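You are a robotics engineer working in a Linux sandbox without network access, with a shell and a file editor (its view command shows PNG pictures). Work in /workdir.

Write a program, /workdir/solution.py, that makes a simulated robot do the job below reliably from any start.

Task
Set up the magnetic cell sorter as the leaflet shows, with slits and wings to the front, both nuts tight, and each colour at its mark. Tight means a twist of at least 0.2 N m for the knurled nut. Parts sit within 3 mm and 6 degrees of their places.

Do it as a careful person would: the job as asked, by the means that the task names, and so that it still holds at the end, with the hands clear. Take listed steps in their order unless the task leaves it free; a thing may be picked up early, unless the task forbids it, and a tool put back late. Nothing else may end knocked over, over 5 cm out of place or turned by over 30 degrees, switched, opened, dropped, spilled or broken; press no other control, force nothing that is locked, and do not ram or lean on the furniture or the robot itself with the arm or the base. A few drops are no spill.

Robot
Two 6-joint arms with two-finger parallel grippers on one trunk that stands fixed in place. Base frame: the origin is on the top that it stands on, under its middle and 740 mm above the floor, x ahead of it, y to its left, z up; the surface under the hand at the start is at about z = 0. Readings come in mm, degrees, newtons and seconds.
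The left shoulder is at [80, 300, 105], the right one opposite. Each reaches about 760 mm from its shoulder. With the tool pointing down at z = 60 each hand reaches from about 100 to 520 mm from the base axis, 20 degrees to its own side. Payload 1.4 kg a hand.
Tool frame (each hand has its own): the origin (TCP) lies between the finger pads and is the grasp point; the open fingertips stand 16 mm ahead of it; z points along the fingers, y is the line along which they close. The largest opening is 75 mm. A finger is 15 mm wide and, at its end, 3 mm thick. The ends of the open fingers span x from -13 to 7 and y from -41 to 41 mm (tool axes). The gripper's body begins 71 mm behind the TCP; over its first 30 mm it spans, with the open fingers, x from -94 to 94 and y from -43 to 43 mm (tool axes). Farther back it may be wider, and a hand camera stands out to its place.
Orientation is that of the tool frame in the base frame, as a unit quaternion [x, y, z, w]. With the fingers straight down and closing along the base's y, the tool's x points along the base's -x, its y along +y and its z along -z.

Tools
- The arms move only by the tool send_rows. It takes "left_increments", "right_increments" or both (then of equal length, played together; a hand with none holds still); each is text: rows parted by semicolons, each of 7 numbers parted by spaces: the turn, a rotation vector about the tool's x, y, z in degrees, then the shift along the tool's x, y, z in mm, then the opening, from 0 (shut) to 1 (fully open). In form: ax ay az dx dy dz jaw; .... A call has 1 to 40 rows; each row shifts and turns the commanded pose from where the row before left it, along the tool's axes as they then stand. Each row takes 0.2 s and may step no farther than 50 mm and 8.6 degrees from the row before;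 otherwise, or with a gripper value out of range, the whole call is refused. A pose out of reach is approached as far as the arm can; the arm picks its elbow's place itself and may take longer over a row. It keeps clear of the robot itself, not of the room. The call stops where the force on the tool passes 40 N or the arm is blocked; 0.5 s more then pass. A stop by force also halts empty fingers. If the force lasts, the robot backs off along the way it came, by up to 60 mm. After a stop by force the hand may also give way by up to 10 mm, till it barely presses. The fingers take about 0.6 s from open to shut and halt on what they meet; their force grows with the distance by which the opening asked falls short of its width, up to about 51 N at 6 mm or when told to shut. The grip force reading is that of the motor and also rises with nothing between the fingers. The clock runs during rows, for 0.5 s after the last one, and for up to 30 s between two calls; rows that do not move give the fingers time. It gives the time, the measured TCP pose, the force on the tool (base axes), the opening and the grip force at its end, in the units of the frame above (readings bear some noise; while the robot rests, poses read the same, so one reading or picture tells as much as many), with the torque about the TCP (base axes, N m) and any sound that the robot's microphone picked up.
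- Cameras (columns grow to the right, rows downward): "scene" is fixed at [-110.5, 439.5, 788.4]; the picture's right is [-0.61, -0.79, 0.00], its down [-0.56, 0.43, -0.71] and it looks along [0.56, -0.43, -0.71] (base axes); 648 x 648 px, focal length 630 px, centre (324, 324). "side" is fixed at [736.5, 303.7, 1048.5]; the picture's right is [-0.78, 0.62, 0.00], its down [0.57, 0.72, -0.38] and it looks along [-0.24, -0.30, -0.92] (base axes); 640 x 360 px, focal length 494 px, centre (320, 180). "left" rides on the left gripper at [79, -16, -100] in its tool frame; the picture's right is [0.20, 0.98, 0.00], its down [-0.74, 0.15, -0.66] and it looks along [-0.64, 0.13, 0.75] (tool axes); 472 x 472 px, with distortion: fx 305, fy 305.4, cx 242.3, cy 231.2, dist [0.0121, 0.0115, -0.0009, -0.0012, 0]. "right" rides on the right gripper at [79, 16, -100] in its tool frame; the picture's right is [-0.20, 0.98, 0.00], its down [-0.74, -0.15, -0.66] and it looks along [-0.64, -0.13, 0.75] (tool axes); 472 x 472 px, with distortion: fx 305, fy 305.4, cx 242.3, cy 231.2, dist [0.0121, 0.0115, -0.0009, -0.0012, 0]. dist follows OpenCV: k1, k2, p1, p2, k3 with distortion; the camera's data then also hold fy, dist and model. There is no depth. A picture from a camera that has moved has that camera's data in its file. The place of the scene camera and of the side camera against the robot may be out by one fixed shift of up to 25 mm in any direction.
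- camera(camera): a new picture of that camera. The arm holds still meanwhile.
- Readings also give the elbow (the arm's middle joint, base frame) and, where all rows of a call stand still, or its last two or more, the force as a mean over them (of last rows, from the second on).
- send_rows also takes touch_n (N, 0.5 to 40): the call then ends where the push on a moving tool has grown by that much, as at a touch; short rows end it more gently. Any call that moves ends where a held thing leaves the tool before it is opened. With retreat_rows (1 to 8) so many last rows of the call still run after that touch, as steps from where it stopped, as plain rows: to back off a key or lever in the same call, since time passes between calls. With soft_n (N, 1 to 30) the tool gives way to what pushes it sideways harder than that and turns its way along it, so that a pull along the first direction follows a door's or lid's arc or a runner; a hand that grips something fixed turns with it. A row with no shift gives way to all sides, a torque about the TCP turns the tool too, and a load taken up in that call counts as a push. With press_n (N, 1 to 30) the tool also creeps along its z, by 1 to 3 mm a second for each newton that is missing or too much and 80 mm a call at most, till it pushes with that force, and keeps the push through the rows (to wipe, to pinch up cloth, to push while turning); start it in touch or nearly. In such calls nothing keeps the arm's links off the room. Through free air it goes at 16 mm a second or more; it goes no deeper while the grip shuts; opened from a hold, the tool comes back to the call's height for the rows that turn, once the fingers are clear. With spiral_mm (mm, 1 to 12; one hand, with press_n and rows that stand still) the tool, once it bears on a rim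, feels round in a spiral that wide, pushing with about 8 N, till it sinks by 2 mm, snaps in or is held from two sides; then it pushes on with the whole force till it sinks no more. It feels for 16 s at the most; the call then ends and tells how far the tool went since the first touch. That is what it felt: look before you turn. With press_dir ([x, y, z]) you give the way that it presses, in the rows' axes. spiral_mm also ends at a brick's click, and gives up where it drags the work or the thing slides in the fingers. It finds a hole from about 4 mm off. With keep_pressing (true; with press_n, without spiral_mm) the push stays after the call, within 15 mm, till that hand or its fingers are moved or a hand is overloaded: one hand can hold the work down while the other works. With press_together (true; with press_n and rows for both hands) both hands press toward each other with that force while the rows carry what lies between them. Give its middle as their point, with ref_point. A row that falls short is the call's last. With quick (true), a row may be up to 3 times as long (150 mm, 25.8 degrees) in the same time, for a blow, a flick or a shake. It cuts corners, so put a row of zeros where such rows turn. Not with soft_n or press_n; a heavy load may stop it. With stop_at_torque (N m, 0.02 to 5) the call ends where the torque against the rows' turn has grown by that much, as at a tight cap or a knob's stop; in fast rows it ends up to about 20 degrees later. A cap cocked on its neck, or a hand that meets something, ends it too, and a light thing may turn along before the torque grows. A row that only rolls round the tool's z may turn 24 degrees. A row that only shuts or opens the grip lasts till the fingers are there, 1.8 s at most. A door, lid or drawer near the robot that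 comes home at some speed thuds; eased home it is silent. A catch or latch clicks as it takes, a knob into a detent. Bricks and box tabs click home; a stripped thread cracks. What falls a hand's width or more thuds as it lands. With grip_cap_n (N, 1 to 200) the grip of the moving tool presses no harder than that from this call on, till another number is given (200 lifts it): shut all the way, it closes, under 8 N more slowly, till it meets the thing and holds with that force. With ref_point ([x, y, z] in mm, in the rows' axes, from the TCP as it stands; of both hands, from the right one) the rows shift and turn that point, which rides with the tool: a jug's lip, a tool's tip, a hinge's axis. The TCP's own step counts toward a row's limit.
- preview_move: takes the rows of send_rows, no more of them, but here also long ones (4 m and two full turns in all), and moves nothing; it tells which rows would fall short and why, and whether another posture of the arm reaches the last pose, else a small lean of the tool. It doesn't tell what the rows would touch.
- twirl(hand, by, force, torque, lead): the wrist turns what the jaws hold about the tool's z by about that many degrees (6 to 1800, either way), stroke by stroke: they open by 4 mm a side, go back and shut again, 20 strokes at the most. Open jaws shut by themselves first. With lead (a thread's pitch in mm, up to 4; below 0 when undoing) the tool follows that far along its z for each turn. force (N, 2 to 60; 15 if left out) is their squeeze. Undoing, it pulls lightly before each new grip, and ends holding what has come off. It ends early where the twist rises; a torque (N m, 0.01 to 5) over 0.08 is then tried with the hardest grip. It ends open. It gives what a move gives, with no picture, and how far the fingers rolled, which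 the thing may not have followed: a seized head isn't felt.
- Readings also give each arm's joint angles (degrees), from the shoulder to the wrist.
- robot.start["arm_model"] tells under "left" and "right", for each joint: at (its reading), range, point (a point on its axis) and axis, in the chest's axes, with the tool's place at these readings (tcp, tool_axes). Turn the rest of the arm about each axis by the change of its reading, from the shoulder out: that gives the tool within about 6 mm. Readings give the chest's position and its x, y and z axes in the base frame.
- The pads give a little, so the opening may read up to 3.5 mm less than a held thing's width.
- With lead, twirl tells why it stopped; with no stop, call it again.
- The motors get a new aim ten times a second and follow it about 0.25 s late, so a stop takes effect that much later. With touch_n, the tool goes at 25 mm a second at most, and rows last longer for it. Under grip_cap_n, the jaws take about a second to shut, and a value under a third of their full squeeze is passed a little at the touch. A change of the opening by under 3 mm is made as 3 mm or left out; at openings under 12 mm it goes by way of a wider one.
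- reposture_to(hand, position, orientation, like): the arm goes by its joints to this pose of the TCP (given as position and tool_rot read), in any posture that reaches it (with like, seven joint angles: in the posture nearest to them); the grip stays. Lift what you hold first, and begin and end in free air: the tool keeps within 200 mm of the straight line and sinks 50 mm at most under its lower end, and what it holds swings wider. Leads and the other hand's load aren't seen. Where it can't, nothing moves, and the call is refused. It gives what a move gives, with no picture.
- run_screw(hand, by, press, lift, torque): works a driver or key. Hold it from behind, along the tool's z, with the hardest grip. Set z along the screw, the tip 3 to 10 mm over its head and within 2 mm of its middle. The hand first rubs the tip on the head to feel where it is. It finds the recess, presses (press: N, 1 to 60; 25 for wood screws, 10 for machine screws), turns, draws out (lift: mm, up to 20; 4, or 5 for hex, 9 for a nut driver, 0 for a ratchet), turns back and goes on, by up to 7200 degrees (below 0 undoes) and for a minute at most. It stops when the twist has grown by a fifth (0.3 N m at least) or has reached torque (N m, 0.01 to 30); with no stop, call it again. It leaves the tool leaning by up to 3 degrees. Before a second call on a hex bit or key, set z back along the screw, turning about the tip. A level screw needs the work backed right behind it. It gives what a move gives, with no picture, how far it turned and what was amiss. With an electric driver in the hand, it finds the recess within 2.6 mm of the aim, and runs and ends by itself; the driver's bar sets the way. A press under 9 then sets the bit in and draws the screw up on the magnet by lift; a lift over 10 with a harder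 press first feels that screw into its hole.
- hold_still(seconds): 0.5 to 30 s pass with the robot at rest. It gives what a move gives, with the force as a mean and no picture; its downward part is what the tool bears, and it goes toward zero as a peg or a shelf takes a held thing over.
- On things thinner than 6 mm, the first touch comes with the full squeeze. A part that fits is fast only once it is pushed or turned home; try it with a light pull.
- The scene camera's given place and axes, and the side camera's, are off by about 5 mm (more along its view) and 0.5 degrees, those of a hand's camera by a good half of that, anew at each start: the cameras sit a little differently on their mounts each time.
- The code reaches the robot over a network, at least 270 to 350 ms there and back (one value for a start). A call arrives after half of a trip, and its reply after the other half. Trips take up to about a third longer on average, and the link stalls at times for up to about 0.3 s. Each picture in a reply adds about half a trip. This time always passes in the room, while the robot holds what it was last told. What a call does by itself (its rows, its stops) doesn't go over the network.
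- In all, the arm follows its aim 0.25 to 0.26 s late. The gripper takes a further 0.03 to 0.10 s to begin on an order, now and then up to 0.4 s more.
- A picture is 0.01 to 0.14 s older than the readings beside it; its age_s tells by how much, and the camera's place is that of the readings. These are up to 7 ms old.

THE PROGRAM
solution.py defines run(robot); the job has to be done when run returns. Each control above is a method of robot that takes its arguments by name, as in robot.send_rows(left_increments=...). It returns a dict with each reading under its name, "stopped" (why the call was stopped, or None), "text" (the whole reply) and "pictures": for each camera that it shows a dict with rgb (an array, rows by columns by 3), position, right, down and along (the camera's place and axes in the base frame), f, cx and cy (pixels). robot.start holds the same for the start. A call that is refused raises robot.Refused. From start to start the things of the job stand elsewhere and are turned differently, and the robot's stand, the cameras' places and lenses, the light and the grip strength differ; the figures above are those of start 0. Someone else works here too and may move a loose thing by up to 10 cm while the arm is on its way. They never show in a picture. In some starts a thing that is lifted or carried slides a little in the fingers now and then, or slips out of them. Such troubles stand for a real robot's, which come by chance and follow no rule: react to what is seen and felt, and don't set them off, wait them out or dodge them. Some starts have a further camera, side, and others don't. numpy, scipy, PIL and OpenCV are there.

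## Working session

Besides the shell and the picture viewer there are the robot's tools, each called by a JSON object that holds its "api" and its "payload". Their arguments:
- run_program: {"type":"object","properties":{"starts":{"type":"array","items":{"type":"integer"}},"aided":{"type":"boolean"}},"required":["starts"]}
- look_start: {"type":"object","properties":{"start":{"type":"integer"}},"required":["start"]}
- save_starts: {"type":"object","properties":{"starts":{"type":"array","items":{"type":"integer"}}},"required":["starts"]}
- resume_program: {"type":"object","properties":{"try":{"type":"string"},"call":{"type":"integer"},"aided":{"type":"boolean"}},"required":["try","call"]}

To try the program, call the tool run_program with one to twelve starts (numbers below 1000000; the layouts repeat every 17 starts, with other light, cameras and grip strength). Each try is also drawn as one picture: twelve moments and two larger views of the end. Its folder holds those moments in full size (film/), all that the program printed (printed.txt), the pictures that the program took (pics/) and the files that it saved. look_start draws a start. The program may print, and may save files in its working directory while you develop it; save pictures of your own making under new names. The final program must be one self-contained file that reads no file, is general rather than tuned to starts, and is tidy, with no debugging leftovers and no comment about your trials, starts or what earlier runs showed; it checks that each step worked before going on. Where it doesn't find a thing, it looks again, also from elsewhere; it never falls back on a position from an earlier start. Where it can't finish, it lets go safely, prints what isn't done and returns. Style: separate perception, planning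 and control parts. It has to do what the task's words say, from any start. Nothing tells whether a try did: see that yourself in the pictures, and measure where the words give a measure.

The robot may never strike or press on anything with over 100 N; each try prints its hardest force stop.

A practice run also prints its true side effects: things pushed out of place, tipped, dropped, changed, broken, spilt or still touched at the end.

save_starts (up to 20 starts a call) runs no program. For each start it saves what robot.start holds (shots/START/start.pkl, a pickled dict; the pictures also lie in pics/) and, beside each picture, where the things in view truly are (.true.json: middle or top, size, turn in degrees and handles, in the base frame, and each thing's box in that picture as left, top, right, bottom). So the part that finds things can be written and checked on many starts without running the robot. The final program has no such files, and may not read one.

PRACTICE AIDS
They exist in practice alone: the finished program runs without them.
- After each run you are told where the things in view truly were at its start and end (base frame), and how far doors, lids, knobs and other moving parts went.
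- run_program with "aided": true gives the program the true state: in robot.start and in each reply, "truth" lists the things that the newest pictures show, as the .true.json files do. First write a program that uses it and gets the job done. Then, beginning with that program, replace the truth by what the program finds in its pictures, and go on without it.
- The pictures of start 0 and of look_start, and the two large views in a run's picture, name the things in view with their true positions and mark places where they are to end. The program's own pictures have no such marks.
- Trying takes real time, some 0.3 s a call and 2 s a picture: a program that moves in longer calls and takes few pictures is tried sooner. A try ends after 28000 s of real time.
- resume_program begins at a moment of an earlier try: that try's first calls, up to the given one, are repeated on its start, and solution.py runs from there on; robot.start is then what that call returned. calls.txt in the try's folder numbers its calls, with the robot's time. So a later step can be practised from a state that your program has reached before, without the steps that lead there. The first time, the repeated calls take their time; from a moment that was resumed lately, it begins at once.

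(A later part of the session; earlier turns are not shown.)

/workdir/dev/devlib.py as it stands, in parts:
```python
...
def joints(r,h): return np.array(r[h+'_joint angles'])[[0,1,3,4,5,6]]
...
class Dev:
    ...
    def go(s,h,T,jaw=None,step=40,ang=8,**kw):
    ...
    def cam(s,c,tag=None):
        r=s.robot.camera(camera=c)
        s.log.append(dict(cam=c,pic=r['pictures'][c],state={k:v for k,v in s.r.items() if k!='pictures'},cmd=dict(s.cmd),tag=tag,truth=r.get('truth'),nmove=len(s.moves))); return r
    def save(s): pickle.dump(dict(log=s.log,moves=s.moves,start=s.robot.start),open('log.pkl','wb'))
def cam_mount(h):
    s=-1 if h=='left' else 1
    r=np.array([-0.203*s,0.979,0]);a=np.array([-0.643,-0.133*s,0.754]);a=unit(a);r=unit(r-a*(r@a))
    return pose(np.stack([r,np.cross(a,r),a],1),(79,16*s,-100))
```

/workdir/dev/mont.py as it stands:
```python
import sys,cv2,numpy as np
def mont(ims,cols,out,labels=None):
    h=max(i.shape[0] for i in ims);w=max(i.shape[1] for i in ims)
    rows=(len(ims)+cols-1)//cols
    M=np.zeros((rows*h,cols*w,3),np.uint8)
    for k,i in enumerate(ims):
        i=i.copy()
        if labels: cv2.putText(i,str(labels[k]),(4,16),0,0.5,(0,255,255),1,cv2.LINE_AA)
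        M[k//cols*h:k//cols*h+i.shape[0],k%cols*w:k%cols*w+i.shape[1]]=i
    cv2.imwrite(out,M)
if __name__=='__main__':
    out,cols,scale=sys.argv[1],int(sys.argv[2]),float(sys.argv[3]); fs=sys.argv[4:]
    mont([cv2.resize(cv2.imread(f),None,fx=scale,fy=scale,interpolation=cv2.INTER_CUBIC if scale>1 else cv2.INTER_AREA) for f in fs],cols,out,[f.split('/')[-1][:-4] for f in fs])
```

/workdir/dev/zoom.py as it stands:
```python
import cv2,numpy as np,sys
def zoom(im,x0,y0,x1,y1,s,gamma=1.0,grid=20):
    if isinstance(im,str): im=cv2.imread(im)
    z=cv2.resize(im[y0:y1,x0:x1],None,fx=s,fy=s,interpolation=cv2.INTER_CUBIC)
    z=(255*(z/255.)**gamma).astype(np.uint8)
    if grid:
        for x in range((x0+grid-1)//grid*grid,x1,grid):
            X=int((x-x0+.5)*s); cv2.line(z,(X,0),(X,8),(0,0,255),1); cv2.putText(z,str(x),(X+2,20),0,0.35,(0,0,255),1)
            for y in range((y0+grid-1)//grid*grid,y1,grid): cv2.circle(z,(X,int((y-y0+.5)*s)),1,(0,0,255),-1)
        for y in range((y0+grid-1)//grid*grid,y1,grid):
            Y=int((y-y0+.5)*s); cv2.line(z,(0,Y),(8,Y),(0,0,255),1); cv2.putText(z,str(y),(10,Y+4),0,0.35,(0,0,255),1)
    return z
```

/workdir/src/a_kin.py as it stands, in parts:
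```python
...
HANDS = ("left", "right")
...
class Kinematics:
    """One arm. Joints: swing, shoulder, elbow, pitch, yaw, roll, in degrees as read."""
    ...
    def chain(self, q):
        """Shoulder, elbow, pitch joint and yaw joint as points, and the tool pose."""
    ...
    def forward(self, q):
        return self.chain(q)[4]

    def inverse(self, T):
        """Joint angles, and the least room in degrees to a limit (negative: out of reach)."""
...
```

View /workdir/v/lay1.png

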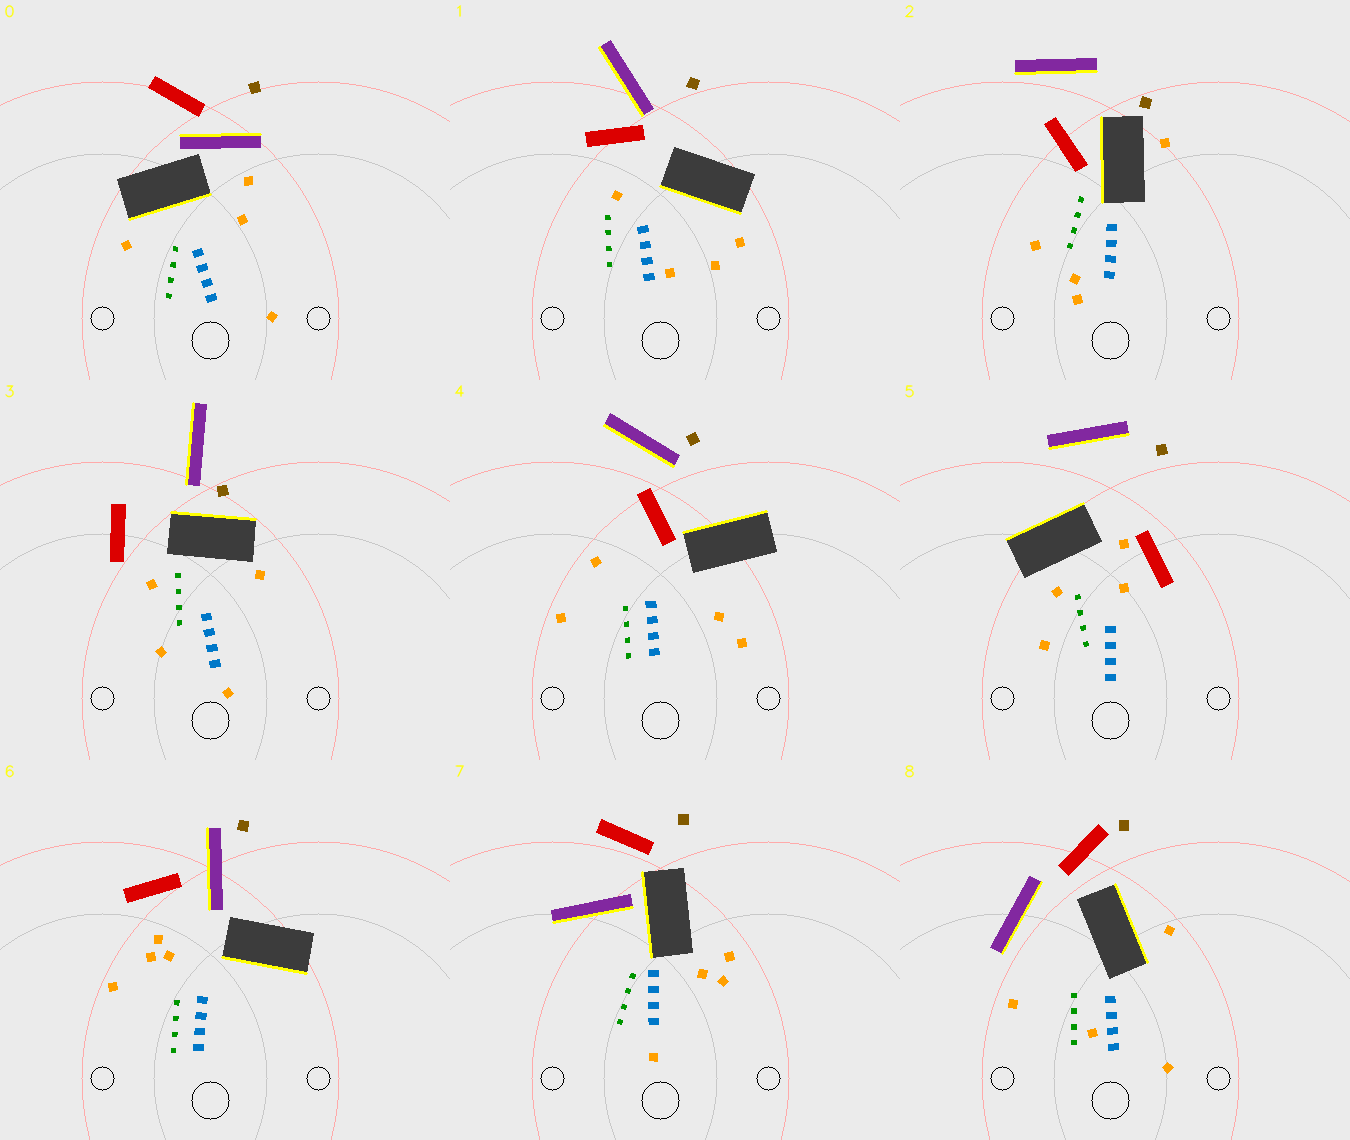

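View /workdir/v/lay2.png

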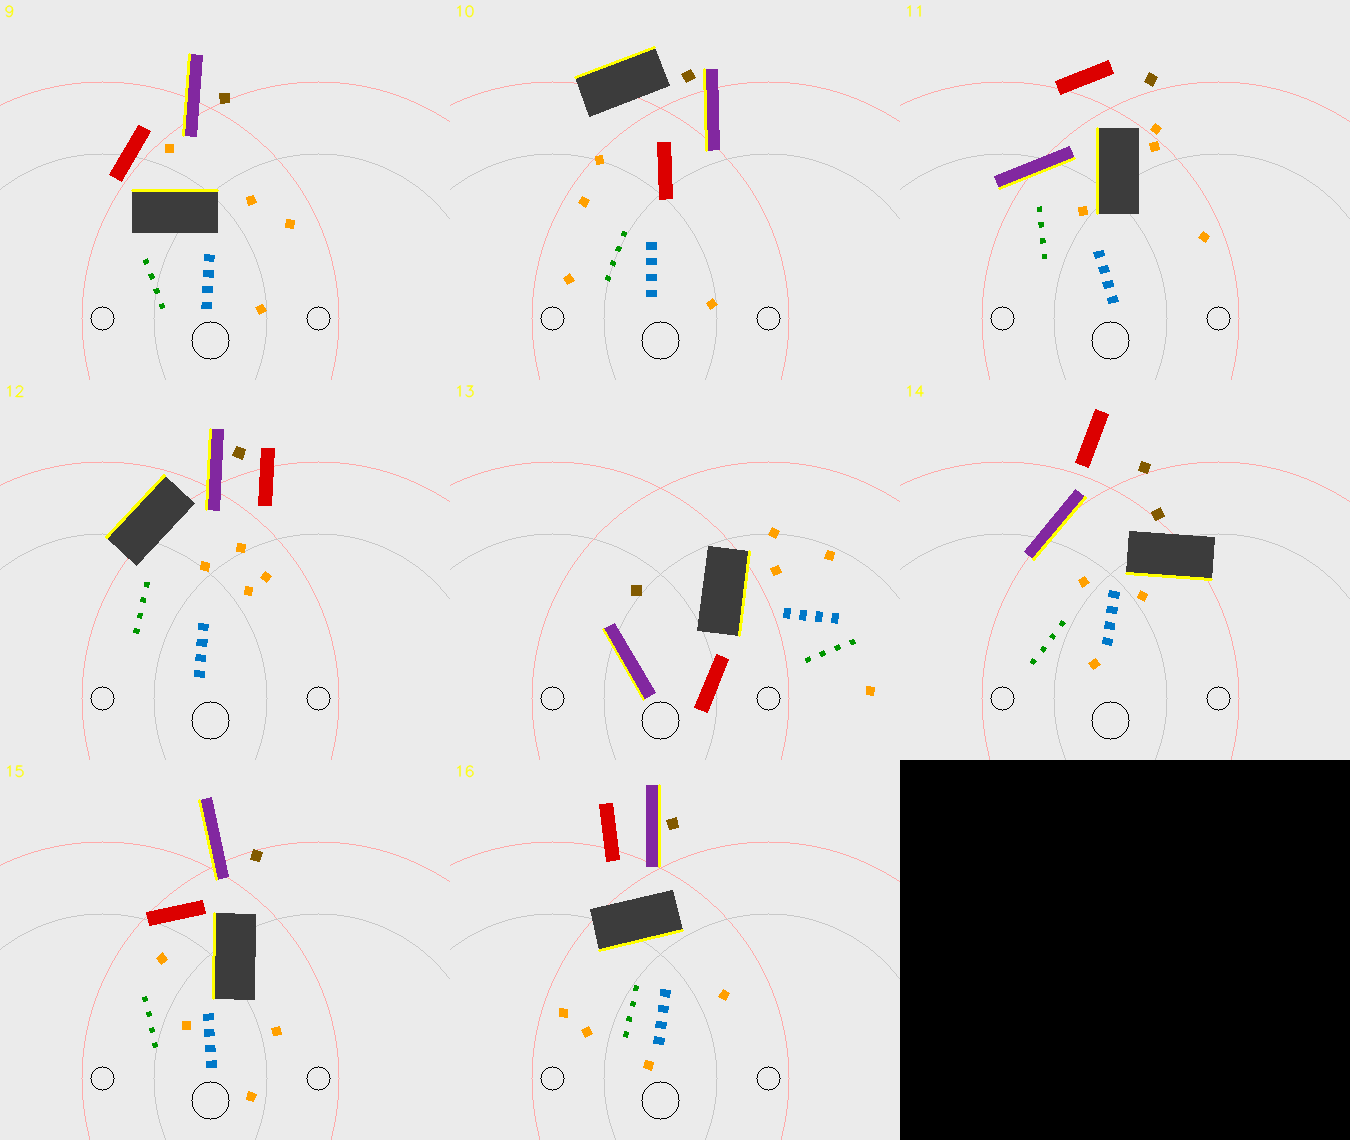

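```bash
cd /workdir; cat > dev/sv.py <<'E'
exec(open('/workdir/dev/cal_common.py').read())
for h in HANDS:
  k=Kinematics(h)
  for q in [[-1,-5,77,83,51,87],[9,-34,101,68,36,105],[5,-4,85,53,67,108],[0,-5,77,83,129,-87],[30,-10,80,85,90,0],[0,0,90,60,90,0],[45,-5,77,83,129,-87],[45,-5,77,83,51,87],[0,20,55,88,90,0],[0,25,45,85,51,87]]:
    sh,el,pi,ya,T=k.chain(np.array(q,float));C=T@cam_mount(h);p=C[:3,3];d=C[:3,2]
    print(h,q,'tcp',T[:3,3].round(),'wrist',ya.round(),'cam',p.round(),'dir',d.round(2),'hit',(p-d*p[2]/d[2]).round()[:2])
E
python3 dev/sv.py; python3 - <<'E'
import pickle,numpy as np
np.set_printoptions(precision=1,suppress=True)
for s in range(17):
    d=pickle.load(open(f'/workdir/shots/{s}/start.pkl','rb'))
    print(s,d['left_joint angles'],d['right_joint angles'],np.array(d['pictures']['scene']['position']),np.array(d['pictures']['side']['position']))
E
python3 dev/mont.py v/a.png 3 0.7 shots/{13,10,16,8,4,7}/pics/000_scene.png
```

```text
left [-1, -5, 77, 83, 51, 87] tcp [346. 166. 341.] wrist [303. 304. 434.] cam [303. 166. 462.] dir [ 0.33  0.04 -0.94] hit [464. 184.]
left [9, -34, 101, 68, 36, 105] tcp [212. 114. 386.] wrist [185. 280. 423.] cam [162. 161. 494.] dir [ 0.39 -0.33 -0.86] hit [388. -29.]
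left [5, -4, 85, 53, 67, 108] tcp [445. 162. 329.] wrist [346. 275. 415.] cam [384. 142. 441.] dir [ 0.45  0.19 -0.87] hit [613. 239.]
left [0, -5, 77, 83, 129, -87] tcp [344. 439. 341.] wrist [303. 300. 434.] cam [272. 437. 447.] dir [ 0.57 -0.02 -0.82] hit [580. 426.]
left [30, -10, 80, 85, 90, 0] tcp [273. 177. 269.] wrist [246. 192. 438.] cam [166. 220. 326.] dir [ 0.85 -0.34 -0.41] hit [837. -45.]
left [0, 0, 90, 60, 90, 0] tcp [407. 300. 199.] wrist [362. 300. 365.] cam [289. 284. 246.] dir [ 0.93  0.13 -0.33] hit [982. 383.]
left [45, -5, 77, 83, 129, -87] tcp [359. 198. 341.] wrist [232. 128. 434.] cam [306. 247. 447.] dir [ 0.39 -0.41 -0.82] hit [517.  21.]
left [45, -5, 77, 83, 51, 87] tcp [162.   1. 341.] wrist [232. 128. 434.] cam [132.  33. 462.] dir [ 0.25 -0.21 -0.94] hit [257. -71.]
left [0, 20, 55, 88, 90, 0] tcp [420. 300. 232.] wrist [413. 300. 404.] cam [315. 284. 304.] dir [ 0.84  0.13 -0.53] hit [792. 360.]
left [0, 25, 45, 85, 51, 87] tcp [473. 161. 324.] wrist [433. 300. 417.] cam [430. 162. 445.] dir [ 0.33  0.03 -0.94] hit [586. 176.]
right [-1, -5, 77, 83, 51, 87] tcp [ 346. -166.  341.] wrist [ 303. -304.  434.] cam [ 303. -166.  462.] dir [ 0.33 -0.04 -0.94] hit [ 464. -184.]
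right [9, -34, 101, 68, 36, 105] tcp [ 212. -114.  386.] wrist [ 185. -280.  423.] cam [ 162. -161.  494.] dir [ 0.39  0.33 -0.86] hit [388.  29.]
right [5, -4, 85, 53, 67, 108] tcp [ 445. -162.  329.] wrist [ 346. -275.  415.] cam [ 384. -142.  441.] dir [ 0.45 -0.19 -0.87] hit [ 613. -239.]
right [0, -5, 77, 83, 129, -87] tcp [ 344. -439.  341.] wrist [ 303. -300.  434.] cam [ 272. -437.  447.] dir [ 0.57  0.02 -0.82] hit [ 580. -426.]
right [30, -10, 80, 85, 90, 0] tcp [ 273. -177.  269.] wrist [ 246. -192.  438.] cam [ 166. -220.  326.] dir [ 0.85  0.34 -0.41] hit [837.  45.]
right [0, 0, 90, 60, 90, 0] tcp [ 407. -300.  199.] wrist [ 362. -300.  365.] cam [ 289. -284.  246.] dir [ 0.93 -0.13 -0.33] hit [ 982. -383.]
right [45, -5, 77, 83, 129, -87] tcp [ 359. -198.  341.] wrist [ 232. -128.  434.] cam [ 306. -247.  447.] dir [ 0.39  0.41 -0.82] hit [517. -21.]
right [45, -5, 77, 83, 51, 87] tcp [162.  -1. 341.] wrist [ 232. -128.  434.] cam [132. -33. 462.] dir [ 0.25  0.21 -0.94] hit [257.  71.]
right [0, 20, 55, 88, 90, 0] tcp [ 420. -300.  232.] wrist [ 413. -300.  404.] cam [ 315. -284.  304.] dir [ 0.84 -0.13 -0.53] hit [ 792. -360.]
right [0, 25, 45, 85, 51, 87] tcp [ 473. -161.  324.] wrist [ 433. -300.  417.] cam [ 430. -162.  445.] dir [ 0.33 -0.03 -0.94] hit [ 586. -176.]
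0 [0.5, 25.1, 0.0, 74.9, 80.7, 89.5, 0.6] [0.4, 25.3, 0.0, 73.6, 82.7, 89.3, 0.6] [-110.5  439.5  788.4] [ 736.5  303.7 1048.5]
1 [0.5, 25.1, 0.0, 76.2, 78.9, 89.4, 0.7] [0.5, 25.9, 0.0, 73.9, 81.1, 89.4, 0.6] [-86.4 389.7 726.1] [ 650.   346.9 1037.8]
2 [0.6, 25.0, 0.0, 76.2, 79.2, 89.4, 0.6] [0.5, 26.1, 0.0, 73.7, 81.4, 89.3, 0.7] [ -32.3 -197.2  874.4] [ 558.6  297.9 1079.8]
3 [0.5, 24.9, 0.0, 75.8, 79.4, 89.3, 0.6] [0.5, 25.7, 0.0, 73.7, 81.8, 89.5, 0.8] [985.  257.7 869.4] [ 603.3  458.8 1336.3]
4 [0.5, 25.1, 0.0, 76.1, 79.1, 89.5, 0.7] [0.5, 26.1, 0.0, 73.6, 81.5, 89.3, 0.6] [-378.3  579.5  893.1] [ 409.8  -62.7 1123.6]
5 [0.4, 25.0, 0.0, 73.9, 81.1, 89.3, 0.5] [0.5, 26.1, 0.0, 73.4, 82.0, 89.2, -0.5] [-206.3  177.9  735.8] [-535.2  717.  1298.2]
6 [0.5, 25.2, 0.0, 74.8, 80.2, 89.3, 0.6] [0.5, 4.7, 0.0, 99.7, 76.4, 89.3, -0.5] [-89.2 345.3 816.1] [ 599.5  266.4 1073.3]
7 [0.5, 25.0, 0.0, 76.1, 79.1, 89.4, 0.7] [11.8, 25.7, 0.0, 74.0, 81.5, 89.5, 12.3] [-156.2 -179.   771.1] [ 736.2  407.8 1382.9]
8 [0.6, 25.0, 0.0, 76.3, 79.4, 89.5, 0.7] [0.4, 26.0, 0.0, 73.8, 81.2, 89.4, 0.6] [  45.2 -296.8  925.7] [ 603.4  317.3 1074.3]
9 [0.5, 25.1, 0.0, 76.1, 79.4, 89.6, 0.7] [0.5, 25.9, 0.0, 73.8, 81.3, 89.1, -0.2] [-504.7  260.8  982.8] [-614.3  805.4 1228.7]
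10 [0.5, 25.0, 0.0, 77.8, 77.3, 89.4, 0.7] [0.5, 25.3, 0.0, 73.9, 80.8, 89.5, 0.7] [-229.5  238.8  722.2] [ 739.6  265.7 1062.5]
11 [0.5, 25.2, 0.0, 76.5, 78.5, 89.3, 0.6] [0.5, 26.1, 0.0, 73.7, 81.7, 89.4, 0.5] [-242.3  357.4  656. ] [ 482.5  -47.7 1117.2]
12 [0.5, 25.2, 0.0, 76.1, 79.5, 89.4, 0.7] [0.5, 26.1, 0.0, 73.7, 81.5, 89.4, 0.1] [-487.9  459.3  877.7] [ 521.5    5.5 1115.3]
13 [0.4, 25.1, 0.0, 75.8, 79.5, 89.4, 0.7] [-62.1, 21.9, 0.0, 80.1, 77.5, 90.7, -61.7] [-381.4 -905.5 1047.8] [ 467.7 -206.1 1097.9]
14 [0.5, 25.1, 0.0, 76.0, 79.8, 89.4, 0.6] [0.5, 26.0, 0.0, 73.6, 81.8, 89.3, 0.6] [-254.1  288.7  729. ] [ 538.8  310.4 1153.7]
15 [0.5, 25.0, 0.0, 76.3, 79.2, 89.4, 0.6] [11.8, 25.8, 0.0, 74.1, 81.6, 89.5, 11.8] [-316.9  335.6  737. ] [ 813.6  409.7 1396.1]
16 [0.5, 25.0, 0.0, 75.7, 79.8, 89.3, 0.8] [11.8, 25.4, 0.0, 74.1, 81.6, 89.4, 11.8] [-147.4  261.   762.2] [ 605.9   91.9 1050.1]
```

View /workdir/v/a.png

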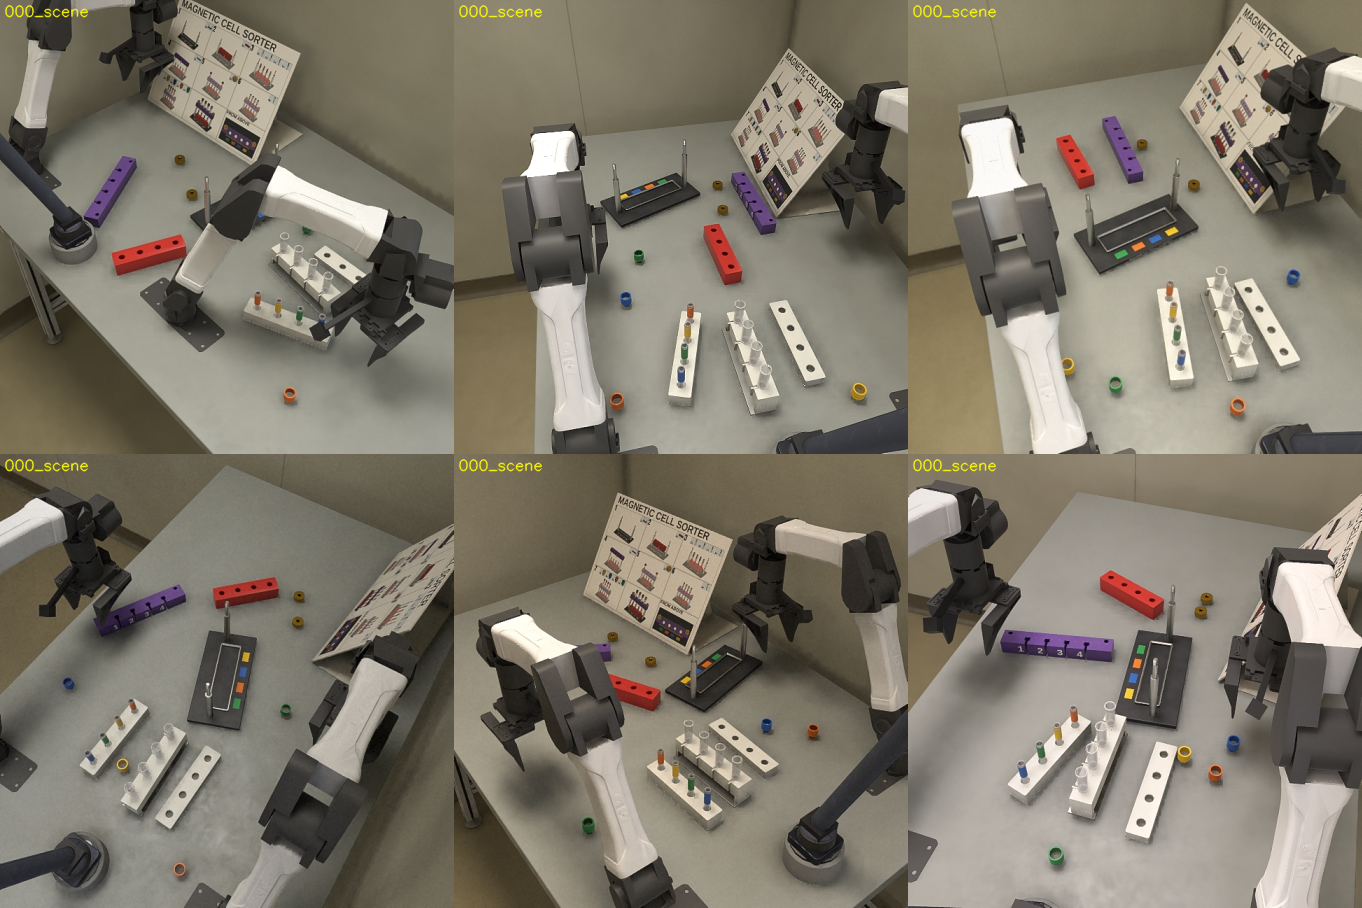

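```bash
cd /workdir; cat > dev/e5.py <<'E'
def run(robot):
    d=Dev(robot); d.verbose=False
    q={h:joints(robot.start,h) for h in HANDS}
    def jq(h,qs,jaw=None):
        k=d.kin[h];a=k.inverse(d.cmd[h])[0];path=[]
        for b in qs:
            b=np.array(b,float);n=int(np.abs(a-b).max()/6)+1
            path+=[k.forward(a+(b-a)*i/n) for i in range(1,n+1)];a=b
        r=d.go(h,path,jaw)
        if 'out of reach' in r['text']: print('OOR',h,qs)
    park=lambda h:[q[h][0],-45,100,85,90,0]
    for h in HANDS:
        jq(h,[q[h]+(0,-35,0,0,0,0),park(h)])
    d.cam('scene','park')
    if 'side' in robot.start['pictures']: d.cam('side','park')
    for h in HANDS:
        P=[[0,-40,110,85,55,87],[0,-5,77,83,51,87],[20,20,50,85,51,87],[45,-5,77,83,51,87],[30,-15,80,85,90,0],[45,-5,77,83,129,-87],[80,-20,95,85,129,-87]]
        if q[h][0]<-30: P=[[-70,-5,77,83,51,87],[-40,-5,77,83,51,87]]+P
        for i,p in enumerate(P):
            jq(h,[p],[1,.66,.33,.16,0,.5,1,1,1][i]);d.cam(h,'survey')
        jq(h,[park(h)],1)
    d.save(); print('done',d.r['time_s'],time.process_time())
E
cat src/a_kin.py dev/devlib.py dev/e5.py > solution.py; (for i in $(seq 40); do sleep 10; free -m | sed -n 2p; uptime; done > /tmp/mem.txt &) 
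```

```text
(no output)
```

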